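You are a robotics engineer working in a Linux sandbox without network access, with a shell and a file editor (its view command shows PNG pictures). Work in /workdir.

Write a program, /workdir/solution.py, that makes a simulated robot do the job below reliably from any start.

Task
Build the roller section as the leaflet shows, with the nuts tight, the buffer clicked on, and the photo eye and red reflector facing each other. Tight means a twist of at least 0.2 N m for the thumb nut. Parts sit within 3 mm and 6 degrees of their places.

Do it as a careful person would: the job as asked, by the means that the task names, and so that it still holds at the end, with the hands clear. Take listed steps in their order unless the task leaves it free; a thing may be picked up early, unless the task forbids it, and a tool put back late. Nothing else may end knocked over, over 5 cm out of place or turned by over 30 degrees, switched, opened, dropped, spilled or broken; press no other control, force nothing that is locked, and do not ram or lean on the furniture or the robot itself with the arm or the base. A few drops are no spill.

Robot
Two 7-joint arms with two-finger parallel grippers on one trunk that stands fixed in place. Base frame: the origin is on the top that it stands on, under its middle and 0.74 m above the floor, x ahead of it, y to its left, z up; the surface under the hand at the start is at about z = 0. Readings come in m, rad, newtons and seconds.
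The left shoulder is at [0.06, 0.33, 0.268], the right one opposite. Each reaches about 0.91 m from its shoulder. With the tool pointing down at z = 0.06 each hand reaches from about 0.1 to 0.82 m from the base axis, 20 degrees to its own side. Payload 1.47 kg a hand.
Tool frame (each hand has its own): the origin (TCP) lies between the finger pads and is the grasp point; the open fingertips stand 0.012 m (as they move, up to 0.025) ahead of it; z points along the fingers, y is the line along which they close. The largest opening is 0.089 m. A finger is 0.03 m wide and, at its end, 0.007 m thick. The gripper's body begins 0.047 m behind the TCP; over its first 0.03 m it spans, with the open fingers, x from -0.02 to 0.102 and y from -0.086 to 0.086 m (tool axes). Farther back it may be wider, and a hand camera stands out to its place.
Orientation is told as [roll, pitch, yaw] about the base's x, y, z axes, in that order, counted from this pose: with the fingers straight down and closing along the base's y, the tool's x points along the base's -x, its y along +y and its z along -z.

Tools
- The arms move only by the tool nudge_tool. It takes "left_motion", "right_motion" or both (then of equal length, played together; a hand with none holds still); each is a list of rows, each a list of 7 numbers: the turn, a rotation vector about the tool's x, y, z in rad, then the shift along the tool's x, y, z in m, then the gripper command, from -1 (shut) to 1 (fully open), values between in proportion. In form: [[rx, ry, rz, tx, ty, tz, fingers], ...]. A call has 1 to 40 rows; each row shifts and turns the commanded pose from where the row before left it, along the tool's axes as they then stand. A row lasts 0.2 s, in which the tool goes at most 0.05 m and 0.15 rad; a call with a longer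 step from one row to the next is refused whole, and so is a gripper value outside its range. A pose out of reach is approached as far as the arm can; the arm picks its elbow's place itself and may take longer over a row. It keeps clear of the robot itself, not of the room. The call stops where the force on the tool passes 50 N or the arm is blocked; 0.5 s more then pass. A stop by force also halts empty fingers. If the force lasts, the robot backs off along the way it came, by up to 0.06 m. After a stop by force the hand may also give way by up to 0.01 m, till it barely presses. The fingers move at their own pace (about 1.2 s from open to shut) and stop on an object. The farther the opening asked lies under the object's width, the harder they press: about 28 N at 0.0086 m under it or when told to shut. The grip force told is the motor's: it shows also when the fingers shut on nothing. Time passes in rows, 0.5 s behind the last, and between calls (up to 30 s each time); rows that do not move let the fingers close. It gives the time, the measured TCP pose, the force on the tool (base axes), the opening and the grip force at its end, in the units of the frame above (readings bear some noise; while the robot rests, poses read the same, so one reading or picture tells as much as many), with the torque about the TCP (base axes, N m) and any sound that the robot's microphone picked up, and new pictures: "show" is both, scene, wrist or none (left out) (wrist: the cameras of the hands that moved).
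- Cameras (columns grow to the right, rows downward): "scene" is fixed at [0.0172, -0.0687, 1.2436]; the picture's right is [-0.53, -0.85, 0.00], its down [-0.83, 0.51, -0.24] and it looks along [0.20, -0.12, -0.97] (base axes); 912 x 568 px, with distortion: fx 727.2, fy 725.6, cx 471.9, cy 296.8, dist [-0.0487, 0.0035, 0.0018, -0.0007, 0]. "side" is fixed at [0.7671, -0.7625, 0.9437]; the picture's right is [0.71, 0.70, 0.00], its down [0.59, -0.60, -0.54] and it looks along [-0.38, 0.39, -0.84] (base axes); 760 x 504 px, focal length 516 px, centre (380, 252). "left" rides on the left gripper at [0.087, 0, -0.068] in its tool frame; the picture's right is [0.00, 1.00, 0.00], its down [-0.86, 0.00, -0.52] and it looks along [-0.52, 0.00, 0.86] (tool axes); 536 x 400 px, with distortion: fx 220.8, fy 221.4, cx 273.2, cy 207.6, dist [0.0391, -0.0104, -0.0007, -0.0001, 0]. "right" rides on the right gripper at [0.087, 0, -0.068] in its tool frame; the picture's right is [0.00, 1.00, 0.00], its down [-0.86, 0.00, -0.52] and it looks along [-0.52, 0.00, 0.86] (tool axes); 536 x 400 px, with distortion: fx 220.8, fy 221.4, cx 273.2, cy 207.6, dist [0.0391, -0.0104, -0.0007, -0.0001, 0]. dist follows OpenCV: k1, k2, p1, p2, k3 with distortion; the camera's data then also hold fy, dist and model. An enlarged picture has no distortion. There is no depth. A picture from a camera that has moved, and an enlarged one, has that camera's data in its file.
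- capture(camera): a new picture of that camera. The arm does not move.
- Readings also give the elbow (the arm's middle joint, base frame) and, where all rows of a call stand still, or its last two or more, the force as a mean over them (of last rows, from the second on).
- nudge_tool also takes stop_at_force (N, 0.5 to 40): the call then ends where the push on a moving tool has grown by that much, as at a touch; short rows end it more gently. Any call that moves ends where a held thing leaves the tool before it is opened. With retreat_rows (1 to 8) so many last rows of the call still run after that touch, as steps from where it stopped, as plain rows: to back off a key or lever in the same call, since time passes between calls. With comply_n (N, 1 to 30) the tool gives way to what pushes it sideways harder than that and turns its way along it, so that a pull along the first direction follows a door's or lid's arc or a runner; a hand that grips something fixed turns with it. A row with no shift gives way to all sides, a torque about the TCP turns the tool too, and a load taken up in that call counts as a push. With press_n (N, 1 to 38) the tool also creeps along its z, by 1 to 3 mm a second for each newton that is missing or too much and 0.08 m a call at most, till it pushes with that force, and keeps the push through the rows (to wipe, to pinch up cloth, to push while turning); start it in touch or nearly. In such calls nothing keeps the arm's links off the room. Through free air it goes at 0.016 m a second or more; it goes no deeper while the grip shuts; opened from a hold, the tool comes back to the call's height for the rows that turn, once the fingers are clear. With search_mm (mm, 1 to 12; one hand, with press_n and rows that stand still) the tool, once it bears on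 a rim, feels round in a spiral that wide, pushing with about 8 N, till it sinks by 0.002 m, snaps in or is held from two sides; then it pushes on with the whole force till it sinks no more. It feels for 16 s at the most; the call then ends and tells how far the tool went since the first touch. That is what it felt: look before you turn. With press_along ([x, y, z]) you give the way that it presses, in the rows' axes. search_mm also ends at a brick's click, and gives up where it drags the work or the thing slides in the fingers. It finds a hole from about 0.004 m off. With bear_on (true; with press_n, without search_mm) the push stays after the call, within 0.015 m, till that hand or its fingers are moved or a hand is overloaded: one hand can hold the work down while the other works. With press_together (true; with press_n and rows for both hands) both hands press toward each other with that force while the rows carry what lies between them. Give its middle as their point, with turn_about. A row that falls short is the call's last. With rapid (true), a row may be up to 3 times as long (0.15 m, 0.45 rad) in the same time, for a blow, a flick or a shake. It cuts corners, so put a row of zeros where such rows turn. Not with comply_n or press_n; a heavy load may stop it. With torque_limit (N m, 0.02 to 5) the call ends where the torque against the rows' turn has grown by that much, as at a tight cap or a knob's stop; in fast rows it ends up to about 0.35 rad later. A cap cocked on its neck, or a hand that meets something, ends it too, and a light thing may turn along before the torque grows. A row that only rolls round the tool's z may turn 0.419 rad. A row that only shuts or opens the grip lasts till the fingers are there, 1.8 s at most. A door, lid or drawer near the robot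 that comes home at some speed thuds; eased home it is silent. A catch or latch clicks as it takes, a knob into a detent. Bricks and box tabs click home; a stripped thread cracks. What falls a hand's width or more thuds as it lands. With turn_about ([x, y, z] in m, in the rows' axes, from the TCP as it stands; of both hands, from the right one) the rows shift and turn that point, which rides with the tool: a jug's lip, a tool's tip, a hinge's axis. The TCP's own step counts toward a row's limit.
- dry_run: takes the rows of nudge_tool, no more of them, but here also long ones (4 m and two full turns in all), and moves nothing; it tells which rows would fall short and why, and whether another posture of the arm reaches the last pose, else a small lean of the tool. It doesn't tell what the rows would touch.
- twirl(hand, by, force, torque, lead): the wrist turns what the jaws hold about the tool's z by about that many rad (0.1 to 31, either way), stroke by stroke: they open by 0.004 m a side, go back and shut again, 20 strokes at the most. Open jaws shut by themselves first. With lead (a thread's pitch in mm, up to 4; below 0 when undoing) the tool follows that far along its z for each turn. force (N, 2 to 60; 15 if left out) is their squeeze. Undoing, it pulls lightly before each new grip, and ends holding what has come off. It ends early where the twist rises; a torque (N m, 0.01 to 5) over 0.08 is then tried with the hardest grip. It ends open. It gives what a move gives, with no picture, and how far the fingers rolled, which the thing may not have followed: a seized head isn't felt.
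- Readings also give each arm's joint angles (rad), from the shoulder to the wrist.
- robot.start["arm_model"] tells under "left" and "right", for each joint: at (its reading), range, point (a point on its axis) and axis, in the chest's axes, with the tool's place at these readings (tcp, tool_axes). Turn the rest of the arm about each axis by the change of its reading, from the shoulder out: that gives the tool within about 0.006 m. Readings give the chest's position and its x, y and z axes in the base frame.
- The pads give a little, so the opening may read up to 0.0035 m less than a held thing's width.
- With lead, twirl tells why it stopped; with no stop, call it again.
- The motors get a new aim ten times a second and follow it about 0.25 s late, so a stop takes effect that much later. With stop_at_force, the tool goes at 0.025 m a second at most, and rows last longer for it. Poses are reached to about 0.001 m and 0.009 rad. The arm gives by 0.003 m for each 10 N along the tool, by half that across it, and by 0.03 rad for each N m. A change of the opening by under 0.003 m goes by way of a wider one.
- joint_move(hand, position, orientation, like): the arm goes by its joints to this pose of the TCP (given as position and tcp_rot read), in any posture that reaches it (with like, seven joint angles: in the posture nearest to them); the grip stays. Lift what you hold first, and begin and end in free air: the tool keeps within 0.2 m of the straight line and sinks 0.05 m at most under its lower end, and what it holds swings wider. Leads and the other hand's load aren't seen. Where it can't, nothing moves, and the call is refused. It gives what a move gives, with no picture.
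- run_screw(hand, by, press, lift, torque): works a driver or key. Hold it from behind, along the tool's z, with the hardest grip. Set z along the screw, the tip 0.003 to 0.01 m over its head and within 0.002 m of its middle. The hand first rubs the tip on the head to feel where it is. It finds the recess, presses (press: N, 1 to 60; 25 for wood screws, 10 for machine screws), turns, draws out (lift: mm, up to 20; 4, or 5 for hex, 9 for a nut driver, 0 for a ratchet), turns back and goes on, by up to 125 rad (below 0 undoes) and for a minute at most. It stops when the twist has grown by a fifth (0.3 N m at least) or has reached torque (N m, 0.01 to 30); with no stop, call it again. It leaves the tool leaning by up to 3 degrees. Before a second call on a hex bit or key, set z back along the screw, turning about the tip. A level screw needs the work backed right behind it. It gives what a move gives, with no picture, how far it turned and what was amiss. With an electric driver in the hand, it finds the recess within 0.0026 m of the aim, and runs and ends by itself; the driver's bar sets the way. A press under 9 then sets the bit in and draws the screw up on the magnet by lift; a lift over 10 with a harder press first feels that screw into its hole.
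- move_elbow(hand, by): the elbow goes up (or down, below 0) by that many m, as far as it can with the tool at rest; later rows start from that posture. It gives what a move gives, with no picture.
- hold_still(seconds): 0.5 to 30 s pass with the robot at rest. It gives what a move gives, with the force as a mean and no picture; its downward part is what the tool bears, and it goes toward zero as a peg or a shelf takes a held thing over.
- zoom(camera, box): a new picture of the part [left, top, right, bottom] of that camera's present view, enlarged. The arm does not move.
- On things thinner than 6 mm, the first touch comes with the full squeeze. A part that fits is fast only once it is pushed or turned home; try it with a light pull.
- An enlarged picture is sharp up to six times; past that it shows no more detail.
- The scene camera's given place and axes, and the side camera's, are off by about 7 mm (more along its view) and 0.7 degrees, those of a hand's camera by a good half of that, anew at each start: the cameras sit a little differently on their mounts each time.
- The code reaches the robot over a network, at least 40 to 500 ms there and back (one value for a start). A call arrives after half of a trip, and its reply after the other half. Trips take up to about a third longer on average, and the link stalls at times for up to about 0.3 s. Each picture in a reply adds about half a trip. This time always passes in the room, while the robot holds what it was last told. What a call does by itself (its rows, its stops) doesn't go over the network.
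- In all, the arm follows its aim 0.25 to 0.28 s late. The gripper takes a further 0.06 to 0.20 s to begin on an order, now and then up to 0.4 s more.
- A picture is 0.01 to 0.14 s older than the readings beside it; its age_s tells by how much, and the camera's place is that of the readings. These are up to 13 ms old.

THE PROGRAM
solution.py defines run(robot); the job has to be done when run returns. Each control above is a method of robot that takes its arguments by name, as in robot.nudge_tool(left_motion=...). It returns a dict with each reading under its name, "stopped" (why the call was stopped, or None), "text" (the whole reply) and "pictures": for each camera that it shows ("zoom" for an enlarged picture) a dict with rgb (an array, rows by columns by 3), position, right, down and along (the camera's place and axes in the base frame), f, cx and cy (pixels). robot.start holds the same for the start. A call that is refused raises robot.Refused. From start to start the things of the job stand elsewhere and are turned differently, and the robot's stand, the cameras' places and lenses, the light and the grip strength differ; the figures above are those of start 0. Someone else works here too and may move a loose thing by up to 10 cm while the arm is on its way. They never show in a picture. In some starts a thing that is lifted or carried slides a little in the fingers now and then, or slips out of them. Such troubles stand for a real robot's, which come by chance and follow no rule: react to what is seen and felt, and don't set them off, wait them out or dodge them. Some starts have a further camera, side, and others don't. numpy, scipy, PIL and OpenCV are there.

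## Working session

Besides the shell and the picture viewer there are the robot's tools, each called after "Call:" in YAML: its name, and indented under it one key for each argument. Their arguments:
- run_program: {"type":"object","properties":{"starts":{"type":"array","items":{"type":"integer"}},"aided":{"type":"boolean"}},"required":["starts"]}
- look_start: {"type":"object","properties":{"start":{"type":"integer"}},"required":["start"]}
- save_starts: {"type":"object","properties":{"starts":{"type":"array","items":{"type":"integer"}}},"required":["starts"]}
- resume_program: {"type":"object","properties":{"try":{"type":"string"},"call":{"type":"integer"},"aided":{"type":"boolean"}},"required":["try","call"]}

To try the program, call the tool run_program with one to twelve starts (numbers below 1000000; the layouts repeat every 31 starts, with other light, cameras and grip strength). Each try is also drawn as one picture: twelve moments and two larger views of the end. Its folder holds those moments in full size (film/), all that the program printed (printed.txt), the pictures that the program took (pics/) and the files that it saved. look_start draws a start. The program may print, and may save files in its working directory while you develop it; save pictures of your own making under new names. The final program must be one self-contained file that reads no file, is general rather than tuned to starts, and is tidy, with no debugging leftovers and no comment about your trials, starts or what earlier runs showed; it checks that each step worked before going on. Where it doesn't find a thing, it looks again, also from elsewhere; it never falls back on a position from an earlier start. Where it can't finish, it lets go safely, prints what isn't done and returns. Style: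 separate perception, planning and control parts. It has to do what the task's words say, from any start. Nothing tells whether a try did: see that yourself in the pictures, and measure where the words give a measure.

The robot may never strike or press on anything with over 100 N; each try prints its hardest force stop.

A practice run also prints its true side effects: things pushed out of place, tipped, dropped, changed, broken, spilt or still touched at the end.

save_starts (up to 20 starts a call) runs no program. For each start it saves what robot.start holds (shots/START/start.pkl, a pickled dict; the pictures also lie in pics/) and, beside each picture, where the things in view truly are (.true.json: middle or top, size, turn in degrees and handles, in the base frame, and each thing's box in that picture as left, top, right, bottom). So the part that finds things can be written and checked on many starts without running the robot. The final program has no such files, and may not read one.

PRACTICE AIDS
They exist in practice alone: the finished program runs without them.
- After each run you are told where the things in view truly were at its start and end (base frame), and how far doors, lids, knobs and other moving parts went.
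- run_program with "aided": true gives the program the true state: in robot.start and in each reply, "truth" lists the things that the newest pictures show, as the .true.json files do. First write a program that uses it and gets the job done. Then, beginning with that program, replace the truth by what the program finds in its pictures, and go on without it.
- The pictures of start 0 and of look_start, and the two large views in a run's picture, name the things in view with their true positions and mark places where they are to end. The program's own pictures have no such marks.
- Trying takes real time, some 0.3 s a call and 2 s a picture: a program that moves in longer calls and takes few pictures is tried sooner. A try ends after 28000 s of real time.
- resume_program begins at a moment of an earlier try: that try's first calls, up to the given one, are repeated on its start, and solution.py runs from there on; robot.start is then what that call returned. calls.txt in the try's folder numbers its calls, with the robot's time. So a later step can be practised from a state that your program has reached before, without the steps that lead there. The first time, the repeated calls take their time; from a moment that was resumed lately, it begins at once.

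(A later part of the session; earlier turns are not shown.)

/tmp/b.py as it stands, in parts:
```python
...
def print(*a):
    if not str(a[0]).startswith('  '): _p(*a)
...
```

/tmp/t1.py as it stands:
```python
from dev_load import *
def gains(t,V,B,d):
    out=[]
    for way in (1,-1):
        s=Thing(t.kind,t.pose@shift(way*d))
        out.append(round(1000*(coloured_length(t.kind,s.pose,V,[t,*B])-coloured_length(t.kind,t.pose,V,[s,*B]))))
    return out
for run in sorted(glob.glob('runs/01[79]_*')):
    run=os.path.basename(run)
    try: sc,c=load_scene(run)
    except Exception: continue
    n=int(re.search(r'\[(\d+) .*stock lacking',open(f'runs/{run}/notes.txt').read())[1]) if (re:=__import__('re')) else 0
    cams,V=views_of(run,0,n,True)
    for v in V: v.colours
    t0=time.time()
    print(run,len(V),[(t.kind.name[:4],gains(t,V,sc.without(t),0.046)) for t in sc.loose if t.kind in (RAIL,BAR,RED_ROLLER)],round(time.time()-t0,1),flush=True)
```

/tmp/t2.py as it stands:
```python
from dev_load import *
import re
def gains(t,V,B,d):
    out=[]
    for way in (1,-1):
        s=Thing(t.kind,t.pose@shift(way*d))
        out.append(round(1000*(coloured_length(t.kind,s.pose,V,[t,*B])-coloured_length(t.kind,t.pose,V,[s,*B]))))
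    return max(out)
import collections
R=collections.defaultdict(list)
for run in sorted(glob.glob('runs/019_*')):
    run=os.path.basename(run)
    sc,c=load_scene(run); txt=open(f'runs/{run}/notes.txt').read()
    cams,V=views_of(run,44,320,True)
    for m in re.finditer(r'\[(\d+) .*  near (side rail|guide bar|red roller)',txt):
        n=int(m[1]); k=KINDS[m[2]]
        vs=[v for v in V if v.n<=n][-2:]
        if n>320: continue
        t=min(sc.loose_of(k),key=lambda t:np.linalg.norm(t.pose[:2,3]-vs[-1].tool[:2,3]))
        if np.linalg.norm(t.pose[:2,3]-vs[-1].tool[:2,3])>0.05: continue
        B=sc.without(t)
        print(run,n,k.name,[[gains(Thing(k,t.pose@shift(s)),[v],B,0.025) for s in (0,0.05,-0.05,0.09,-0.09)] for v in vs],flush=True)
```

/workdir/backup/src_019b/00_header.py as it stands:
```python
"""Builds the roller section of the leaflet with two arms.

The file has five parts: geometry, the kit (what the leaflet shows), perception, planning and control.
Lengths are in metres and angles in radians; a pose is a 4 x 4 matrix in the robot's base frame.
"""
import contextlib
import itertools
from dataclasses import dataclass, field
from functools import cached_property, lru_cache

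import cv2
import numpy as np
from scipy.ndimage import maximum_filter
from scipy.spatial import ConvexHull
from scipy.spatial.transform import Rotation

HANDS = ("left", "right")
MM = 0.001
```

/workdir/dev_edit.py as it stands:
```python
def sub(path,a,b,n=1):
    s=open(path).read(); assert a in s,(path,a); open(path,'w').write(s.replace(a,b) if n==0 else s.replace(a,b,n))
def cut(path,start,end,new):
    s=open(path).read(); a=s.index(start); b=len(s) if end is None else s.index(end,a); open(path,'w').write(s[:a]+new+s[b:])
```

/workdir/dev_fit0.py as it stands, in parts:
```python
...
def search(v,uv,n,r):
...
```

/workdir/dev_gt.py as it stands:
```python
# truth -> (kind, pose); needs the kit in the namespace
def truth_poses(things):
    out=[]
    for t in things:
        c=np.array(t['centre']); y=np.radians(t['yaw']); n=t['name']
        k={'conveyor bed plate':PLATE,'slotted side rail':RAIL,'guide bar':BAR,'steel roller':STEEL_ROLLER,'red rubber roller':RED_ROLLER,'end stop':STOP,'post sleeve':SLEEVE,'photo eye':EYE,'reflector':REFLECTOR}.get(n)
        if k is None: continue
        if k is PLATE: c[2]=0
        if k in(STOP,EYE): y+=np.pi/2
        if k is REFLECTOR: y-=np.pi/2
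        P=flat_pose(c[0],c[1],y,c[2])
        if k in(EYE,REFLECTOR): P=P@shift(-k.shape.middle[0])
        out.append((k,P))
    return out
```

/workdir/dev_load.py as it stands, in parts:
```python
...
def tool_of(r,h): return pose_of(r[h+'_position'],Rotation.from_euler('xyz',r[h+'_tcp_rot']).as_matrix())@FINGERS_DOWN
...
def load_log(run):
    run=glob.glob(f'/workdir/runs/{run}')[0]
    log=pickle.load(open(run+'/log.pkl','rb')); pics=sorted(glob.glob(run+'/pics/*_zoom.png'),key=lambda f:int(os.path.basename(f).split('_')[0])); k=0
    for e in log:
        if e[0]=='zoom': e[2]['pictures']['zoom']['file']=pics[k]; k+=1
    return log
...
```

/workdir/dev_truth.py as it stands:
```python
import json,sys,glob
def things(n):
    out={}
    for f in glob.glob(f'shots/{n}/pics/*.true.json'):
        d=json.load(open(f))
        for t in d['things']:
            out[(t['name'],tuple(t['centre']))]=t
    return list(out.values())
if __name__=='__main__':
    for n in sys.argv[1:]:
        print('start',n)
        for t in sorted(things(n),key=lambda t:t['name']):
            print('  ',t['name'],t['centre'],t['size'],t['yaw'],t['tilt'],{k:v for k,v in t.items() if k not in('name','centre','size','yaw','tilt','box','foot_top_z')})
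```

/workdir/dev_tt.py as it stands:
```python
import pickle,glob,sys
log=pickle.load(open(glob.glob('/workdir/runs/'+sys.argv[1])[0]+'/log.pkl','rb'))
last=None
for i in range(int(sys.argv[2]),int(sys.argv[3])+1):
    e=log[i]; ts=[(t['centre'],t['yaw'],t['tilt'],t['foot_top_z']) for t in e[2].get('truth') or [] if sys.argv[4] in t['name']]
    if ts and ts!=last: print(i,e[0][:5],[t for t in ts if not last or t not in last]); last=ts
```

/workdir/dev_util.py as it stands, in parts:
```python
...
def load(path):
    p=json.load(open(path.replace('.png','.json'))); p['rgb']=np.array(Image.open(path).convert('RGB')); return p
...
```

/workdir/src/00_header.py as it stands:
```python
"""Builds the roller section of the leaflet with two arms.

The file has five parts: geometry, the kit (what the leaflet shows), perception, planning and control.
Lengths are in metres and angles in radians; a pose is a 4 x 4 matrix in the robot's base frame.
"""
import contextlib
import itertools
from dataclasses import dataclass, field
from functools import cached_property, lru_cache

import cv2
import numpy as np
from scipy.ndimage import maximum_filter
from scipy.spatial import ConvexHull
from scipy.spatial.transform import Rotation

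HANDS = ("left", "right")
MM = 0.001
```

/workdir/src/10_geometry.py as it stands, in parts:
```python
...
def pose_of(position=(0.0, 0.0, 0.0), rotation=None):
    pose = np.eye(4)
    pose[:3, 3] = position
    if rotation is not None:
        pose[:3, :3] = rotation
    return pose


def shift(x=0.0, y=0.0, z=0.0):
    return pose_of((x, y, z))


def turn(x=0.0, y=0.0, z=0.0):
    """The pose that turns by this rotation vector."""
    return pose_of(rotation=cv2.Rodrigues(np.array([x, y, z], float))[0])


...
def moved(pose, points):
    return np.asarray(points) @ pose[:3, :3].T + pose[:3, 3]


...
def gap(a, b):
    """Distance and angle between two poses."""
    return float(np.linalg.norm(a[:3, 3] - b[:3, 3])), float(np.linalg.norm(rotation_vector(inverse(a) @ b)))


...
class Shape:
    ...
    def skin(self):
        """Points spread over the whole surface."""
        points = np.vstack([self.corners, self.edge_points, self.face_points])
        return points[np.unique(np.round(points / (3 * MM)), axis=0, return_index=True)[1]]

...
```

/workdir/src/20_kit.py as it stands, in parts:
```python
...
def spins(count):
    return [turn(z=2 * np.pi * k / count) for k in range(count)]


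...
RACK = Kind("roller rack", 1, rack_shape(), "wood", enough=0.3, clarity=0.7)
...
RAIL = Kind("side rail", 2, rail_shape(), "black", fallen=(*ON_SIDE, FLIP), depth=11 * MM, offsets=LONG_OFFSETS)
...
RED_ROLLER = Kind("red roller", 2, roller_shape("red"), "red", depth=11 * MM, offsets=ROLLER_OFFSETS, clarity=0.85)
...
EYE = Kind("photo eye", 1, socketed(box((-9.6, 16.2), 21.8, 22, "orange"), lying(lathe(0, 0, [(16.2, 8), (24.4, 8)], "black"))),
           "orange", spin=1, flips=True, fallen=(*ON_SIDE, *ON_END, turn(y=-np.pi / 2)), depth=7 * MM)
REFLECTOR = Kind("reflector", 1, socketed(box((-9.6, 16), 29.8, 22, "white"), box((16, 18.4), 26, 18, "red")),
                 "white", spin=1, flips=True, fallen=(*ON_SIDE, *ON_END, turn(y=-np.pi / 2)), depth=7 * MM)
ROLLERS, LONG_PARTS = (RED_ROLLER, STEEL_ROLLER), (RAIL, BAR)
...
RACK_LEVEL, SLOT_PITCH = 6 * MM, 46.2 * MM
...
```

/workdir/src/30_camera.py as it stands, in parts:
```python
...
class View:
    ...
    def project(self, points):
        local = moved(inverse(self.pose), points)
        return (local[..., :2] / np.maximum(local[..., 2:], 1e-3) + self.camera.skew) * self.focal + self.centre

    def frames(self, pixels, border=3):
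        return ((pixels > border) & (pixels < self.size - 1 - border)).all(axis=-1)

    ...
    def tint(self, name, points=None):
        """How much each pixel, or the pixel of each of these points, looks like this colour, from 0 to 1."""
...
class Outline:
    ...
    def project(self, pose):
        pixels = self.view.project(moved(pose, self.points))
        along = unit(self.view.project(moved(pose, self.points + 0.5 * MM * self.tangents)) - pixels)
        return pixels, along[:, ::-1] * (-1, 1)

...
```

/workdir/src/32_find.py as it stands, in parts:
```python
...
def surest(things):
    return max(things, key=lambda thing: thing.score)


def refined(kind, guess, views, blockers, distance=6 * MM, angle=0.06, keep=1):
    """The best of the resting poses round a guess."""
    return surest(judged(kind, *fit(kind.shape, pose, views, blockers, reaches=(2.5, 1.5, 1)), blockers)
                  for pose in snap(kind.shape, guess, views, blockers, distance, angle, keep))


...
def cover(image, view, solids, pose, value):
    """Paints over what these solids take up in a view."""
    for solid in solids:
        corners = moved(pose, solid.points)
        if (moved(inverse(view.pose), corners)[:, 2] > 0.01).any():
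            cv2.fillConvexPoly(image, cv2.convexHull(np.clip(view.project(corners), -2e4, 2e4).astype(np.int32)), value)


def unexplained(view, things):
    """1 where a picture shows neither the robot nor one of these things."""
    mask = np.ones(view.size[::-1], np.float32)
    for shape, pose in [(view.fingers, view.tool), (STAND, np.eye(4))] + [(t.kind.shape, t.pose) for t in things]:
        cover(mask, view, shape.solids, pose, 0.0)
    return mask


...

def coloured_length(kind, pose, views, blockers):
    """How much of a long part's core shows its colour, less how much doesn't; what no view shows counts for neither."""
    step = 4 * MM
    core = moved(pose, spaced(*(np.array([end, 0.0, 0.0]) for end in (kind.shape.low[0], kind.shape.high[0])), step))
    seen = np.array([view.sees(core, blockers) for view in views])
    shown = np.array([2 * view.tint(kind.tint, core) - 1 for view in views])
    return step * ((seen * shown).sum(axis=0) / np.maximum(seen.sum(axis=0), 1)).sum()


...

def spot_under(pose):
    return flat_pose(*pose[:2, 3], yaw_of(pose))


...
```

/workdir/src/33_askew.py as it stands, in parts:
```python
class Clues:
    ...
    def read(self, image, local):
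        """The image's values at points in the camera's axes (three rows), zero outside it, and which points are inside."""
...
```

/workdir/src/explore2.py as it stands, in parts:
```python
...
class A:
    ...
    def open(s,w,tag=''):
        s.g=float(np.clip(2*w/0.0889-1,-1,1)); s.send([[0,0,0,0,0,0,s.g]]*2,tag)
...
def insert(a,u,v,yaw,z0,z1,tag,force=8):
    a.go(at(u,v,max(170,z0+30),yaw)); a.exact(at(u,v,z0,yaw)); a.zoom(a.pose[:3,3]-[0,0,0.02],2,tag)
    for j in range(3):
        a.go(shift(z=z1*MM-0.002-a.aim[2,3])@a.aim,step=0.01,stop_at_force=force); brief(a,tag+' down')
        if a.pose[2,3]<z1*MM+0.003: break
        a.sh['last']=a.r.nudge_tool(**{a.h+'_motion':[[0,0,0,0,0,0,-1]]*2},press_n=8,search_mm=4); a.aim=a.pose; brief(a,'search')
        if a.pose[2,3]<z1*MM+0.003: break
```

```bash
cd /workdir; cat > /tmp/e1.py <<'E'
import sys; sys.path.insert(0,'/workdir')
from dev_edit import sub,cut
cut('/workdir/src/32_find.py','def coloured_length','def spot_under','''def colour_gains(thing, rivals, views, blockers):
    """From -1 to 1, how much better each rival pose fits the part's colour, where the two silhouettes differ."""
    kind = thing.kind
    tinted = [solid for solid in kind.shape.solids if solid.tint == kind.tint]
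    gains, areas = np.zeros(len(rivals)), np.full(len(rivals), 100.0)
    for view in views:
        if view.frames(view.project(moved(thing.pose, kind.shape.skin[::10]))).any():
            own, *others = silhouettes = np.zeros((1 + len(rivals), *view.size[::-1]), np.float32)
            for silhouette, pose in zip(silhouettes, (thing.pose, *rivals)):
                cover(silhouette, view, tinted, pose, 1.0)
            changes = (others - own) * unexplained(view, blockers)
            gains += (changes * (2 * view.tint(kind.tint) - 1)).sum(axis=(1, 2))
            areas += np.abs(changes).sum(axis=(1, 2))
    return gains / areas


def slid_along(thing, views, blockers, distance=25 * MM):
    """A long part's sides look the same all along it, but its colour tells where it ends. Gives the pose this far along
    its axis, either way, that fits the colour clearly better, or None."""
    if thing.kind not in (*LONG_PARTS, RED_ROLLER):
        return None
    rivals = [thing.pose @ shift(way * distance) for way in (1, -1)]
    gains = colour_gains(thing, rivals, views, blockers)
    return rivals[gains.argmax()] if gains.max() > 0.4 else None


def best_of_lookalikes(thing, views, blockers):
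    """A slotted thing looks much the same one slot further on, and a cube of a part when turned, so these are tried too."""
    kind, middle = thing.kind, moved(thing.pose, thing.kind.shape.middle)
    if kind is RAIL:
        for _ in range(3):
            pose = slid_along(thing, views, blockers, SLOT_PITCH)
            if pose is None:
                break
            thing = replace(refined(kind, pose, views, blockers, 4 * MM, 0.0), askew=thing.askew)
        return thing
    if kind is RACK:
        poses = [thing.pose @ shift(way * SLOT_PITCH) for way in (1, -1)]
    elif kind in (EYE, REFLECTOR) and not thing.askew:
        poses = [shift(*middle) @ spin @ shift(*-middle) @ thing.pose for spin in spins(4)[1:]]
    else:
        return thing
    best = surest([thing] + [refined(kind, pose, views, blockers, 4 * MM, 0.0) for pose in poses])
    return best_of_lookalikes(best, views, blockers) if best is not thing and kind is RACK else best


''')
sub('/workdir/src/00_header.py','from dataclasses import dataclass, field','from dataclasses import dataclass, field, replace')
E
python3 /tmp/e1.py
for f in /tmp/t1.py /tmp/t2.py; do python3 - $f <<'E'
import sys,re
s=open(sys.argv[1]).read()
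a=s.index('def gains'); b=s.index('return',a); b=s.index('\n',b)
s=s[:a]+"def gains(t,V,B,d):\n    return round(100*float(colour_gains(t,[t.pose@shift(w*d) for w in (1,-1)],V,B).max()))"+s[b:]
open(sys.argv[1],'w').write(s)
E
done; ./py /tmp/t1.py & ./py /tmp/t2.py > /tmp/t2.txt; wait; cat /tmp/t2.txt
```

```text
017_start16 9 [('side', -88), ('side', -85), ('guid', -61), ('guid', -76), ('red ', -88), ('red ', -81)] 0.6
019_start21 18 [('side', -88), ('side', -81), ('guid', -80), ('guid', -82), ('red ', -76), ('red ', -82)] 0.8
019_start22 18 [('side', -81), ('side', 86), ('guid', -81), ('guid', -82), ('red ', -87), ('red ', -81)] 0.8
019_start23 18 [('side', -86), ('side', -86), ('guid', -89), ('guid', -87), ('red ', -83), ('red ', -90)] 0.7
019_start24 18 [('side', -89), ('side', -87), ('guid', -75), ('guid', -82), ('red ', -80), ('red ', -79)] 1.0
019_start25 18 [('side', -88), ('side', -82), ('guid', -85), ('guid', -78), ('red ', -77), ('red ', -74)] 1.0
019_start26 18 [('side', -85), ('side', -87), ('guid', -74), ('guid', -84), ('red ', -85), ('red ', -83)] 0.9
019_start27 18 [('side', -88), ('side', -84), ('guid', -86), ('guid', -86), ('red ', -87), ('red ', -84)] 0.9
019_start28 18 [('side', -85), ('side', -87), ('guid', -78), ('guid', -78), ('red ', -92), ('red ', -82)] 0.9
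019_start21 49 side rail [[14, 23, 74, 62, 83], [-29, 37, 43, 43, 86]]
019_start21 69 side rail [[-9, -15, 82, 69, 81], [-52, 31, 31, 46, 85]]
019_start21 156 red roller [[-59, 91, 93, 92, 94], [-59, 93, 90, 93, 95]]
019_start21 192 red roller [[-69, 95, 91, 94, 91], [78, 39, 36, 98, 22]]
019_start22 49 side rail [[-22, 15, 83, 69, 77], [-37, 23, 12, 47, 84]]
019_start22 114 side rail [[-7, 23, 53, -14, 86], [45, 24, 36, 8, 74]]
019_start22 142 side rail [[70, 35, -63, 64, 77], [15, 38, -33, 43, 81]]
019_start23 45 side rail [[-41, 20, 9, 43, 83]]
019_start23 65 side rail [[-15, 5, 84, 45, 84], [-18, 38, 13, 47, 85]]
019_start23 147 red roller [[-51, 97, 89, 91, 90], [-55, 87, 92, 91, 91]]
019_start23 212 red roller [[-48, 95, 91, 97, 91], [-46, 95, 94, 95, 92]]
019_start23 234 guide bar [[69, 74, 91, 65, 93], [-58, 54, 58, 80, 92]]
019_start23 260 guide bar [[-72, -8, 85, 36, 85], [-46, 24, 80, 24, 84]]
019_start24 47 side rail [[17, 25, 83, 64, 83], [-49, 24, 37, 38, 79]]
019_start24 68 side rail [[7, 83, 37, 77, 62], [-40, 26, 10, 77, 37]]
019_start24 157 red roller [[-55, 91, 97, 90, 84], [-67, 95, 96, 94, 92]]
019_start24 236 red roller [[-59, 75, 95, 77, 77], [-56, 84, 90, 83, 80]]
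019_start24 257 guide bar [[-47, 83, 67, 80, 11], [-71, 80, 29, 86, 78]]
019_start24 281 guide bar [[32, 61, 79, 93, 57], [-81, 60, 33, 86, 74]]
019_start25 47 side rail [[4, 84, 31, 79, 64], [-45, -5, 26, 84, 38]]
019_start25 83 side rail [[-16, -2, 84, 53, 86], [-44, 29, 3, 34, 84]]
019_start25 165 red roller [[-80, 95, 93, 91, 90], [-77, 93, 95, 94, 91]]
019_start25 208 red roller [[-59, 81, 93, 83, 82], [-62, 90, 84, 89, 86]]
019_start25 229 guide bar [[-39, 17, 76, 68, 69], [-16, 52, 68, 74, 93]]
019_start25 250 guide bar [[44, 83, 91, 89, 86], [-11, 73, 77, 86, 86]]
019_start26 49 side rail [[-10, 81, -52, 81, 72], [-13, 8, 24, 86, 55]]
019_start26 71 side rail [[-5, 20, 86, 33, 82], [-4, 19, 3, 54, 86]]
019_start26 154 red roller [[-55, 91, 95, 92, 95], [-57, 97, 93, 95, 95]]
019_start26 197 red roller [[-50, 97, 93, 93, 89], [-37, 91, 93, 94, 91]]
019_start26 248 guide bar [[27, 77, 75, 80, 81], [8, 84, 72, 94, 82]]
019_start26 268 guide bar [[31, 79, 92, 61, 87], [8, 86, 79, 83, 91]]
019_start27 48 side rail [[1, -6, 84, 68, 82], [-27, 36, -28, 32, 85]]
019_start27 66 side rail [[10, 20, 82, 64, 84], [-29, 5, -21, 37, 84]]
019_start27 142 red roller [[-72, 95, 87, 87, 89], [-68, 87, 87, 89, 87]]
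019_start27 207 red roller [[-59, 96, 92, 91, 92], [-57, 92, 93, 94, 91]]
019_start27 226 guide bar [[55, 18, 91, 80, 91], [41, 74, 25, 82, 96]]
019_start27 245 guide bar [[-56, 72, 37, 77, 71], [22, 67, 88, 88, 60]]
019_start28 49 side rail [[8, 28, 84, 62, 85], [-40, 25, -28, 51, 85]]
019_start28 72 side rail [[3, 5, 82, 72, 83], [-30, 23, 3, 38, 82]]
019_start28 162 red roller [[-51, 96, 92, 95, 92], [-44, 94, 93, 95, 93]]
019_start28 225 red roller [[-77, 98, 91, 89, 93], [-78, 96, 97, 90, 94]]
019_start28 246 guide bar [[-40, 79, 44, 60, 41], [-29, 78, 73, 89, 87]]
019_start28 268 guide bar [[77, 83, 85, 69, 79], [-6, 25, 92, 11, 86]]
```

```bash
cd /workdir; python3 - <<'E'
from dev_edit import sub
sub('/workdir/src/32_find.py','''            changes = (others - own) * unexplained(view, blockers)
''','''            changes = (others - own) * unexplained(view, blockers)
            changes *= [cv2.erode(np.abs(change), np.ones((5, 5), np.uint8)) for change in changes]
''')
E
./py /tmp/t1.py & ./py /tmp/t2.py > /tmp/t2.txt; wait; grep -v "red roller" /tmp/t2.txt
```

```text
017_start16 9 [('side', -92), ('side', -94), ('guid', -78), ('guid', -85), ('red ', -97), ('red ', -89)] 0.6
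019_start21 18 [('side', -94), ('side', -95), ('guid', -96), ('guid', -96), ('red ', -82), ('red ', -90)] 0.9
019_start22 18 [('side', -95), ('side', 97), ('guid', -96), ('guid', -97), ('red ', -92), ('red ', -87)] 0.9
019_start23 18 [('side', -95), ('side', -93), ('guid', -95), ('guid', -96), ('red ', -90), ('red ', -98)] 0.7
019_start24 18 [('side', -95), ('side', -97), ('guid', -94), ('guid', -96), ('red ', -89), ('red ', -88)] 1.0
019_start25 18 [('side', -95), ('side', -96), ('guid', -94), ('guid', -96), ('red ', -84), ('red ', -85)] 1.1
019_start26 18 [('side', -97), ('side', -95), ('guid', -95), ('guid', -94), ('red ', -94), ('red ', -91)] 1.0
019_start27 18 [('side', -98), ('side', -97), ('guid', -97), ('guid', -96), ('red ', -93), ('red ', -93)] 1.0
019_start28 18 [('side', -95), ('side', -95), ('guid', -95), ('guid', -96), ('red ', -97), ('red ', -94)] 1.1
019_start21 49 side rail [[0, 0, 92, 78, 89], [-4, 66, 72, 75, 93]]
019_start21 69 side rail [[0, 0, 92, 77, 89], [-57, 68, 58, 76, 94]]
019_start22 49 side rail [[0, 32, 94, 80, 91], [-60, 69, 54, 77, 95]]
019_start22 114 side rail [[33, 32, 79, -11, 92], [71, 41, 60, 8, 91]]
019_start22 142 side rail [[86, 24, -71, 79, 90], [60, 70, -54, 77, 95]]
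019_start23 45 side rail [[-58, 68, 57, 76, 95]]
019_start23 65 side rail [[0, 0, 93, 79, 90], [-58, 69, 57, 77, 95]]
019_start23 234 guide bar [[0, 57, 92, 77, 90], [-57, 68, 82, 75, 94]]
019_start23 260 guide bar [[0, 58, 92, 76, 90], [-57, 66, 77, 73, 94]]
019_start24 47 side rail [[0, 14, 93, 78, 90], [-58, 68, 68, 75, 94]]
019_start24 68 side rail [[0, 93, 24, 90, 78], [-58, 59, 68, 95, 77]]
019_start24 257 guide bar [[0, 92, 65, 89, 76], [-57, 86, 65, 93, 74]]
019_start24 281 guide bar [[0, 91, 65, 89, 76], [-55, 85, 66, 94, 73]]
019_start25 47 side rail [[0, 93, 24, 91, 79], [-59, 55, 70, 96, 77]]
019_start25 83 side rail [[0, 0, 93, 79, 90], [-60, 71, 54, 77, 96]]
019_start25 229 guide bar [[0, 69, 92, 78, 90], [-59, 69, 55, 76, 95]]
019_start25 250 guide bar [[0, 72, 92, 78, 90], [-59, 68, 67, 75, 94]]
019_start26 49 side rail [[0, 93, 0, 90, 79], [-4, 0, 69, 95, 77]]
019_start26 71 side rail [[0, 32, 93, 78, 90], [0, 70, 0, 77, 94]]
019_start26 248 guide bar [[0, 92, 63, 89, 77], [-33, 87, 67, 93, 75]]
019_start26 268 guide bar [[0, 64, 92, 78, 89], [-55, 66, 88, 73, 94]]
019_start27 48 side rail [[0, 0, 94, 79, 91], [0, 69, 0, 78, 96]]
019_start27 66 side rail [[0, 0, 93, 80, 91], [0, 0, 0, 78, 96]]
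019_start27 226 guide bar [[0, 51, 94, 80, 92], [-4, 68, 0, 77, 95]]
019_start27 245 guide bar [[0, 93, 66, 90, 78], [-57, 57, 69, 95, 76]]
019_start28 49 side rail [[0, 24, 93, 78, 90], [-54, 69, 0, 76, 95]]
019_start28 72 side rail [[0, 0, 93, 78, 90], [-45, 69, 29, 77, 95]]
019_start28 246 guide bar [[0, 92, 72, 89, 76], [-57, 85, 68, 94, 74]]
019_start28 268 guide bar [[0, 73, 92, 77, 89], [-57, 67, 89, 73, 93]]
```

```bash
cd /workdir; cat tr; ./tr 019_start21 163 171 | cut -c1-260; cat > /tmp/t3.py <<'E'
from dev_load import *
log=load_log('019_start21')
for i in range(165,171):
    n,kw,r=log[i]
    for k,v in kw.items():
        if 'motion' in k: print(i,k,len(v),np.round(np.array(v)[:6]*[1,1,1,1000,1000,1000,1],3).tolist())
    print({k:v for k,v in kw.items() if 'motion' not in k}, r.get('text','')[:0])
E
./py /tmp/t3.py
```

```text
#!/bin/sh
cd /workdir; python3 dev_trace.py "$@"
163 zoom l 
    # plate 0.62 [ 0.2 -0.1]
164 nudge l 4r d[0.5 0.7 89.3] g0  -> t335 [447.0 -100.7 82.5] [0.000 0.004 -3.114] F[0.7 -0.4 -1.3] T[-0.03 0.00 0.01] o31.2
165 nudge l 3r d[0.4 1.1 0.5] g0  -> t336 [447.4 -102.1 82.1] [0.000 0.005 -3.114] F[-0.3 0.2 -2.1] T[0.03 -0.01 -0.03] o31.2
166 nudge l 5r d[-0.1 -0.0 33.1] g0 stop_at_force=8 -> t338 [447.5 -102.1 58.5] [0.000 0.005 -3.115] F[0.0 0.4 -0.4] T[-0.02 0.02 -0.03] o31.2 STOP stopped in row 4 (left hand): the force on the tool changed by as much as was asked; the commanded pose now lies
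167 nudge l 2r d[0.0 0.0 0.0] g0 press_n=8 search_mm=4.0 -> t356 [445.3 -100.0 51.5] [0.016 0.007 -3.120] F[7.0 -6.1 5.2] T[-0.05 -0.06 0.03] o31.8
    # seat red roller 6.5 -0.5 aside 2.9 [-2.  -1.6]
168 nudge l 2r d[0.0 0.0 0.0] g37  -> t358 [445.0 -101.4 51.9] [0.017 0.007 -3.122] F[0.7 -1.6 -0.2] T[-0.03 0.02 0.00] o36.2
169 nudge l 7r d[1.1 2.3 -118.1] g37  -> t360 [441.2 -95.4 163.1] [0.000 0.002 -3.114] F[-0.6 0.4 0.4] T[0.00 -0.01 0.04] o36.7
170 nudge l 3r d[3.9 6.5 -6.9] g37  -> t361 [445.4 -101.7 169.9] [0.012 0.002 -3.122] F[-0.2 0.5 -0.5] T[-0.01 -0.03 -0.01] o36.7
171 zoom l 
    # verify 0.28 [-1.1  1.7  3.6] -1.4
165 left_motion 3 [[0.0, -0.002, -0.001, 0.39, 1.102, 0.502, -1.0], [0.0, 0.0, 0.0, 0.0, 0.0, 0.0, -1.0], [0.0, 0.0, 0.0, 0.0, 0.0, 0.0, -1.0]]
{} 
166 left_motion 5 [[0.0, 0.0, 0.0, -0.025, -0.0, 8.275, -1.0], [0.0, 0.0, 0.0, -0.025, -0.0, 8.275, -1.0], [0.0, 0.0, 0.0, -0.025, -0.0, 8.275, -1.0], [0.0, 0.0, 0.0, -0.025, -0.0, 8.275, -1.0], [0.0, 0.0, 0.0, 0.0, 0.0, 0.0, -1.0]]
{'stop_at_force': 8} 
167 left_motion 2 [[0.0, 0.0, 0.0, 0.0, 0.0, 0.0, -1.0], [0.0, 0.0, 0.0, 0.0, 0.0, 0.0, -1.0]]
{'press_n': 8, 'press_along': [-0.004999979166692708, 1.3552527156068805e-20, 0.9999875000260418], 'search_mm': 4.0} 
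168 left_motion 2 [[0.0, 0.0, 0.0, 0.0, 0.0, 0.0, -0.168], [0.0, 0.0, 0.0, 0.0, 0.0, 0.0, -0.168]]
{} 
169 left_motion 7 [[0.001, 0.0, -0.001, 0.0, 0.0, 0.0, -0.168], [0.0, 0.0, 0.0, 0.21, 0.48, -29.995, -0.168], [0.0, 0.0, 0.0, 0.21, 0.48, -29.995, -0.168], [0.0, 0.0, 0.0, 0.319, 0.657, -29.042, -0.168], [0.0, 0.0, 0.0, 0.319, 0.657, -29.042, -0.168], [0.0, 0.0, 0.0, 0.0, 0.0, 0.0, -0.168]]
{} 
170 left_motion 3 [[-0.016, 0.005, 0.006, 3.875, 6.488, -6.892, -0.168], [0.0, 0.0, 0.0, 0.0, 0.0, 0.0, -0.168], [0.0, 0.0, 0.0, 0.0, 0.0, 0.0, -0.168]]
{} 
```

```bash
cd /workdir; cat > /tmp/t3.py <<'E'
from dev_load import *
rows=[]
for run in sorted(glob.glob('runs/019_*')):
    log=pickle.load(open(run+'/log.pkl','rb')); last=log[0][2]; hist=[]
    for i,(n,kw,r) in enumerate(log):
        if n=='nudge_tool':
            h='left' if 'left_motion' in kw else 'right'; M=np.array(kw[h+'_motion'])
            p0=tool_of(last,h); p=p0
            for row in M: p=p@pose_of(row[3:6],turn(*row[:3])[:3,:3])
            p1=tool_of(r,h)
            tag='search' if 'search_mm' in kw else 'press' if 'press_n' in kw else 'touch' if 'stop_at_force' in kw and r['stopped'] else 'slow' if 'stop_at_force' in kw else 'still' if not M[:,:6].any() else 'move'
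            if tag=='move' and not r['stopped'] and (p-p0)[2,3]>0.05 and np.linalg.norm((p-p0)[:2,3])<0.02:
                rows.append(('>'.join(hist[-2:]),run[-2:],i,np.round((p1-p)[:3,3]*1000,1),round(gap(p,p1)[1],3),np.round(log[i-2][2].get(h+'_ft_force',[0]),1)))
            hist.append(tag)
        if 'left_position' in r: last=r
import collections
G=collections.defaultdict(list)
for r in rows: G[r[0]].append(r)
for k,v in G.items():
    e=np.array([r[3] for r in v]); print(k,len(v),'mean',e.mean(0),'sd',e.std(0),'max lateral',np.linalg.norm(e[:,:2],axis=1).max().round(1))
for r in G['search>still']: print(r)
E
./py /tmp/t3.py
```

```text
move>move 22 mean [0.1  0.03 0.3 ] sd [0.86 1.2  1.32] max lateral 3.8
slow>still 193 mean [-0.24  0.1  -0.59] sd [1.37 1.34 3.16] max lateral 6.3
touch>still 71 mean [-0.1   0.25  0.32] sd [1.14 0.99 1.02] max lateral 4.1
search>still 21 mean [-0.6   0.53 -1.04] sd [1.79 1.9  2.56] max lateral 7.5
still>move 8 mean [ 0.57 -0.33 -0.55] sd [0.76 0.95 1.39] max lateral 2.4
move>touch 5 mean [-0.32 -0.6  -0.04] sd [0.89 0.89 0.71] max lateral 2.0
touch>search 9 mean [-0.57 -1.14 -1.3 ] sd [2.11 2.13 2.52] max lateral 5.3
touch>press 14 mean [ -1.01  -0.01 -11.98] sd [0.81 0.68 0.64] max lateral 3.3
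slow>press 10 mean [ -2.71   0.09 -13.6 ] sd [0.53 0.86 0.78] max lateral 3.6
press>search 8 mean [-2.1  -0.15 -4.  ] sd [1.58 1.46 1.92] max lateral 5.5
still>still 2 mean [-0.3  -1.05 -0.5 ] sd [1.3  1.05 0.8 ] max lateral 2.3
('search>still', '21', 169, array([-4. ,  6.3, -6.9]), 0.019, array([ 7. , -6.1,  5.2]))
('search>still', '23', 272, array([-1.3,  1.5, -0.3]), 0.0, array([-0.5, -0.4,  2.2]))
('search>still', '23', 292, array([ 1.1,  0.2, -0.6]), 0.0, array([-0.6,  0.1,  1.4]))
('search>still', '24', 84, array([-3.8,  1.7, -0.7]), 0.001, array([ 0.3, -0.4,  1. ]))
('search>still', '24', 274, array([-2.9, -1.7, -8.7]), 0.029, array([9.3, 0.6, 9. ]))
('search>still', '24', 293, array([-2.7,  3.4, -2.5]), 0.0, array([0.6, 0. , 0. ]))
('search>still', '24', 596, array([-0.3, -1.2,  0.6]), 0.0, array([0.2, 0.2, 0.2]))
('search>still', '25', 77, array([-1.4, -2. , -0.1]), 0.001, array([-0.6,  0. , -0.4]))
('search>still', '25', 99, array([-1.5, -1.5,  0.5]), 0.001, array([-0.3,  0.3,  0. ]))
('search>still', '25', 244, array([ 0.5,  0.2, -1.2]), 0.0, array([-0.1, -1.4, -0.1]))
('search>still', '26', 65, array([0.1, 1. , 0.7]), 0.002, array([ 0.9,  0.3, -1.1]))
('search>still', '26', 262, array([-0.2,  0.9, -0.7]), 0.0, array([-0.4, -0.2,  0.3]))
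('search>still', '26', 286, array([ 1.5, -0.2,  0.7]), 0.0, array([-0.3, -0.3,  0.9]))
('search>still', '26', 335, array([-0.8,  0.7,  2.1]), 0.0, array([ 0. , -0.8,  0. ]))
('search>still', '26', 406, array([ 1.4, -1.7, -0.4]), 0.0, array([-0.1,  0.9,  0.3]))
('search>still', '27', 220, array([-0.6,  2.7, -4.1]), 0.035, array([-2.3, -3.5,  5.2]))
('search>still', '27', 258, array([-0.9,  0.6,  0.4]), 0.002, array([ 0.7,  1.3, -1.8]))
('search>still', '28', 66, array([-1.6,  1.2,  0.1]), 0.001, array([-1.5, -0.8,  0.6]))
('search>still', '28', 86, array([-0.1, -0.3, -1.1]), 0.0, array([-0.8, -0.4,  0. ]))
('search>still', '28', 262, array([ 2.3, -0.5, -1.1]), 0.004, array([0.1, 1. , 0.7]))
('search>still', '28', 285, array([ 2.7, -0.1,  1.4]), 0.002, array([-0.8,  0.1, -0.4]))
```

```bash
cd /workdir; cat > /tmp/t4.py <<'E'
from dev_load import *
log=load_log('019_start21')
for i in (166,167,168,169):
    r=log[i][2]; print(i,[k for k in r if k not in ('text',)][-6:],'|',r['stopped'],'|',[l[:400] for l in r['text'].split('\n') if not l.startswith(('left_','right_','chest','t:','truth'))][:6])
log=load_log('019_start24')
for i,(n,kw,r) in enumerate(log):
    if 'press_n' in kw and 'search_mm' not in kw: print(i,r['stopped'],[l[:400] for l in r['text'].split('\n') if not l.startswith(('left_','right_','chest','t:','truth'))][:6])
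E
./py /tmp/t4.py; ./tr 019_start24 271 276 | cut -c1-200;  ./tr 019_start27 217 221 | cut -c1-200; ./tr 019_start23 612 622 | cut -c1-200
```

```text
166 ["left joints allow a turn about the tool's z of", 'chest position', 'chest axes', 'stopped in row 4 (left hand)', 'truth', 'pictures'] | stopped in row 4 (left hand): the force on the tool changed by as much as was asked; the commanded pose now lies on the row's line, as far along as the tool got | ["left joints allow a turn about the tool's z of: [4.538, -2.793]", "stopped in row 4 (left hand): the force on the tool changed by as much as was asked; the commanded pose now lies on the row's line, as far along as the tool got"]
167 ["left joints allow a turn about the tool's z of", 'the left tool went since the first touch', 'chest position', 'chest axes', 'truth', 'pictures'] | None | ["left joints allow a turn about the tool's z of: [4.538, -2.793]", 'the left tool went since the first touch: [-0.0023, 0.0022, -0.0007]']
168 ['right_elbow', "left joints allow a turn about the tool's z of", 'chest position', 'chest axes', 'truth', 'pictures'] | None | ["left joints allow a turn about the tool's z of: [4.538, -2.793]"]
169 ['right_elbow', "left joints allow a turn about the tool's z of", 'chest position', 'chest axes', 'truth', 'pictures'] | None | ["left joints allow a turn about the tool's z of: [4.538, -2.269]"]
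513 None ["left joints allow a turn about the tool's z of: [3.491, -2.618]"]
271 nudge r 6r d[0.2 -0.1 40.8] g0 stop_at_force=8 -> t624 [369.3 -3.5 85.1] [0.005 -0.009 -1.574] F[-1.0 0.6 -0.3] T[0.01 0.04 0.02] o16.0 STOP stopped in row 6 (right hand): the force on the tool ch
272 nudge r 2r d[0.0 0.0 0.0] g0 press_n=8 search_mm=4.0 -> t642 [368.4 -3.8 78.7] [0.021 0.000 -1.581] F[9.3 0.6 9.0] T[0.05 -0.11 0.60] o16.0
    # seat guide bar 5.2 -1.2 aside 1.8 [-0.  -1.1]
273 nudge r 2r d[0.0 0.0 0.0] g32  -> t644 [368.5 -3.8 78.6] [0.021 0.000 -1.580] F[-0.1 0.2 0.3] T[-0.01 0.00 0.00] o32.3
274 nudge r 8r d[-0.5 4.7 -171.3] g32  -> t646 [366.7 -6.0 241.3] [0.000 -0.012 -1.597] F[-0.4 -0.2 0.8] T[0.01 0.03 0.00] o32.3
275 nudge r 3r d[1.6 2.8 -8.7] g32  -> t648 [368.5 -3.1 251.4] [0.021 0.002 -1.585] F[0.0 0.5 -0.9] T[0.01 0.00 0.03] o32.3
276 zoom r 
    # verify 1.02 [ 0.2 -0.3 -3.2] -0.1
    # guide bar 1: done
217 nudge l 5r d[0.0 0.0 32.8] g0 stop_at_force=8 -> t493 [373.6 120.7 58.3] [-0.005 0.000 3.067] F[-0.4 -0.2 -1.3] T[0.02 -0.01 0.01] o31.6 STOP stopped in row 4 (left hand): the force on the tool ch
218 nudge l 2r d[0.0 0.0 0.0] g0 press_n=8 search_mm=4.0 -> t511 [376.1 120.8 50.9] [0.002 0.019 3.033] F[-2.3 -3.5 5.2] T[-0.04 0.06 1.04] o31.8
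    # seat red roller 7.0 -0.4 aside 3.6 [2.7 0. ]
219 nudge l 2r d[0.0 0.0 0.0] g37  -> t514 [376.1 119.7 51.1] [0.004 0.019 3.035] F[-0.7 -3.1 0.4] T[-0.04 0.00 0.06] o36.1
220 nudge l 7r d[0.0 -0.8 -118.9] g37  -> t516 [373.4 123.8 165.9] [-0.005 0.016 3.000] F[-0.7 0.9 -0.2] T[0.03 0.04 -0.04] o36.3
221 zoom l 
    # verify 0.98 [-0.4 -0.3  0.2] -0.5
    # red roller in slot 6: done
612 nudge r 3r d[0.4 0.8 0.4] g0  -> t1906 [426.5 -358.6 103.1] [0.002 0.002 3.082] F[-0.6 -0.9 -0.9] T[0.04 -0.01 -0.01] o14.1
613 nudge r 5r d[-0.1 -0.0 40.0] g0 stop_at_force=8 -> t1909 [426.2 -357.7 66.1] [0.002 0.002 3.082] F[-1.1 -0.2 0.1] T[0.00 0.04 -0.02] o14.1 STOP stopped in row 5 (right hand): the force on the tool
    # seat end stop 0.0 0.0 aside 0.7 [-0.3 -0.6]
614 nudge r 2r d[0.0 0.0 0.0] g30  -> t1910 [426.2 -357.7 66.0] [0.002 0.002 3.082] F[1.1 0.2 0.6] T[-0.01 0.00 -0.03] o30.2
615 nudge r 6r d[2.2 1.1 -104.0] g30  -> t1912 [428.1 -357.8 169.6] [0.002 0.002 3.082] F[-0.2 0.4 -0.4] T[-0.02 0.03 -0.01] o30.2
616 zoom r 
    # verify 1.06 [-0.5 -0.4 -0.7] 0.1
    # end stop: done
617 nudge r 19r d[100.6 617.7 -189.7] g30  -> t1922 [103.4 -827.6 360.5] [-0.004 0.000 1.660] F[1.1 0.5 0.2] T[0.02 -0.01 -0.01] o30.2
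618 dry_r l 19r d[432.9 1143.5 329.9] g89  every row is in reach
619 nudge l 22r d[303.4 658.4 188.8] g48  -> t1928 [533.0 295.8 170.5] [0.000 -0.002 2.000] F[-0.5 0.7 0.7] T[0.01 0.03 0.00] o48.9
620 zoom l 
621 nudge l 4r d[-0.4 -0.2 81.6] g48  -> t1930 [532.4 297.0 90.2] [0.000 -0.002 2.002] F[0.3 -0.4 -0.2] T[0.00 0.00 0.02] o48.9
622 zoom l 
    # near buffer 0.85 [np.float64(1.0)] [-0.3  0.2]
```

```bash
cd /workdir; grep -H "  seat" runs/01[789]*/notes.txt | grep -v "019_start22\|019_start23.*buffer" | python3 -c "
import sys,re,collections
G=collections.defaultdict(list);N=collections.Counter()
for l in sys.stdin:
    m=re.search(r'runs/(\d+)_start(\d+).*\[(\d+) t.*seat ([a-z ]+) (\S+) (\S+) aside (\S+)',l)
    if not m: continue
    N[m[4]]+=1
    if float(m[5])>1.7: G[m[4]].append(f'{m[5]}>{m[6]}/{m[7]}')
for k in N: print(k,N[k],G[k])
"
```

```text
side rail 25 ['51.6>-0.5/1.4', '52.0>-0.3/0.4', '3.2>1.6/10.7', '41.5>-0.9/1.1', '52.1>-0.1/1.0', '53.7>1.4/2.6', '52.0>0.2/1.4', '41.7>0.1/1.4', '48.1>-1.5/8.2', '62.8>-1.7/0.7', '58.3>-0.2/2.7', '42.7>-0.3/1.0', '52.0>-0.3/0.8', '42.2>0.0/1.8']
guide bar 15 ['7.6>-1.6/5.6', '7.6>-1.1/3.7', '7.5>-1.9/5.9', '6.4>0.1/1.2', '5.2>-1.2/1.8', '15.6>0.0/1.0', '16.0>-0.2/1.7', '16.1>-0.2/0.9', '15.1>-0.4/0.6', '15.5>0.1/0.4', '15.9>-0.2/1.8', '16.0>-0.1/1.6']
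thumb nut 27 ['2.6>-0.3/1.2', '3.8>-0.4/1.6', '4.1>-0.5/0.6', '2.4>-0.3/0.6']
end stop 7 []
buffer 7 []
post sleeve 13 []
reflector 6 ['19.1>0.5/1.6']
photo eye 7 []
steel roller 44 ['6.4>5.5/2.4', '5.4>4.8/5.5', '4.8>4.1/9.8', '3.8>3.3/3.1', '3.3>2.9/3.7', '2.9>2.2/5.6', '17.7>9.6/1.9', '9.4>5.0/9.2', '5.0>4.2/4.1', '4.2>3.5/5.1', '3.6>2.8/1.0', '5.5>4.9/3.8', '4.8>4.4/8.9', '4.3>4.2/4.7', '3.9>3.5/8.6', '3.5>3.4/3.2']
red roller 13 ['6.5>-0.5/2.9', '7.0>-0.4/3.6']
```

```bash
cd /workdir; grep -H "  seat steel\|  seat guide" runs/01[789]*/notes.txt | awk '$7>1.7 && $7<12 || $7>17' | cut -c6-130; ./tr 019_start24 269 271 | cut -c1-170;  python3 dev_tt.py 019_start21 164 169 "red roller"; python3 dev_tt.py 019_start27 215 220 "red roller"; python3 dev_tt.py 019_start24 269 274 "guide bar"
```

```text
018_start13/notes.txt:[108 t=310 cpu=64]   seat guide bar 7.6 -1.6 aside 5.6 [-1.8 -2. ] 
018_start18/notes.txt:[325 t=904 cpu=166]   seat steel roller 6.4 5.5 aside 2.4 [-0.6  1.5] 
018_start18/notes.txt:[327 t=923 cpu=166]   seat steel roller 5.4 4.8 aside 5.5 [-1.8  1.1] 
018_start18/notes.txt:[329 t=942 cpu=166]   seat steel roller 4.8 4.1 aside 9.8 [-2.8  3.5] 
018_start18/notes.txt:[340 t=975 cpu=167]   seat steel roller 3.8 3.3 aside 3.1 [0.8 2.2] 
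018_start18/notes.txt:[342 t=994 cpu=167]   seat steel roller 3.3 2.9 aside 3.7 [-2.9  0.7] 
018_start18/notes.txt:[344 t=1013 cpu=167]   seat steel roller 2.9 2.2 aside 5.6 [-3.   0.8] 
018_start18/notes.txt:[352 t=1030 cpu=168]   seat steel roller 17.7 9.6 aside 1.9 [0.3 1.5] 
018_start18/notes.txt:[354 t=1049 cpu=168]   seat steel roller 9.4 5.0 aside 9.2 [-1.2 -4. ] 
018_start18/notes.txt:[362 t=1078 cpu=168]   seat steel roller 5.0 4.2 aside 4.1 [-1.1  0.5] 
018_start18/notes.txt:[364 t=1097 cpu=168]   seat steel roller 4.2 3.5 aside 5.1 [-2.   0.9] 
018_start18/notes.txt:[366 t=1116 cpu=168]   seat steel roller 3.6 2.8 aside 1.0 [1.1 0.2] 
018_start18/notes.txt:[376 t=1140 cpu=169]   seat steel roller 5.5 4.9 aside 3.8 [-2.1  1.1] 
018_start18/notes.txt:[378 t=1159 cpu=169]   seat steel roller 4.8 4.4 aside 8.9 [-3.4  2.5] 
018_start18/notes.txt:[388 t=1191 cpu=169]   seat steel roller 4.3 4.2 aside 4.7 [-2.6 -1.5] 
018_start18/notes.txt:[390 t=1210 cpu=169]   seat steel roller 3.9 3.5 aside 8.6 [-6.3 -1. ] 
018_start18/notes.txt:[397 t=1228 cpu=170]   seat steel roller 3.5 3.4 aside 3.2 [-1.1 -1.9] 
018_start3/notes.txt:[116 t=262 cpu=50]   seat guide bar 7.6 -1.1 aside 3.7 [-3.9 -0.3] 
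018_start4/notes.txt:[136 t=349 cpu=60]   seat guide bar 7.5 -1.9 aside 5.9 [-2.5  1.3] 
019_start23/notes.txt:[270 t=579 cpu=119]   seat guide bar 6.4 0.1 aside 1.2 [-0.7 -0.1] 
019_start24/notes.txt:[272 t=642 cpu=97]   seat guide bar 5.2 -1.2 aside 1.8 [-0.  -1.1] 
269 nudge r 3r d[1.3 0.4 -0.1] g0  -> t620 [369.4 -3.0 117.1] [-0.002 -0.003 -1.575] F[-1.0 0.3 -0.4] T[0.00 -0.01 -0.01] o16.0
270 nudge r 3r d[-0.6 0.6 0.2] g0  -> t622 [369.8 -4.3 117.7] [0.005 -0.007 -1.576] F[-0.3 -0.8 -0.1] T[-0.01 0.02 0.02] o16.0
271 nudge r 6r d[0.2 -0.1 40.8] g0 stop_at_force=8 -> t624 [369.3 -3.5 85.1] [0.005 -0.009 -1.574] F[-1.0 0.6 -0.3] T[0.01 0.04 0.02] o16.0 STOP stopped in row 6 (right h
269 nudge [([0.408, -0.534, 0.009], -16.0, 0, [0.0, 0.018]), ([0.369, -0.003, 0.092], 90.0, 0, [0.083, 0.102])]
270 nudge [([0.37, -0.005, 0.093], 90.0, 0, [0.084, 0.102])]
271 nudge [([0.369, -0.004, 0.06], 90.0, 0, [0.051, 0.07])]
272 nudge [([0.369, -0.005, 0.055], 90.0, 1, [0.046, 0.064])]
273 nudge [([0.369, -0.005, 0.055], 90.0, 0, [0.046, 0.064])]
274 nudge [([0.37, -0.005, 0.055], 90.0, 0, [0.046, 0.064])]
```

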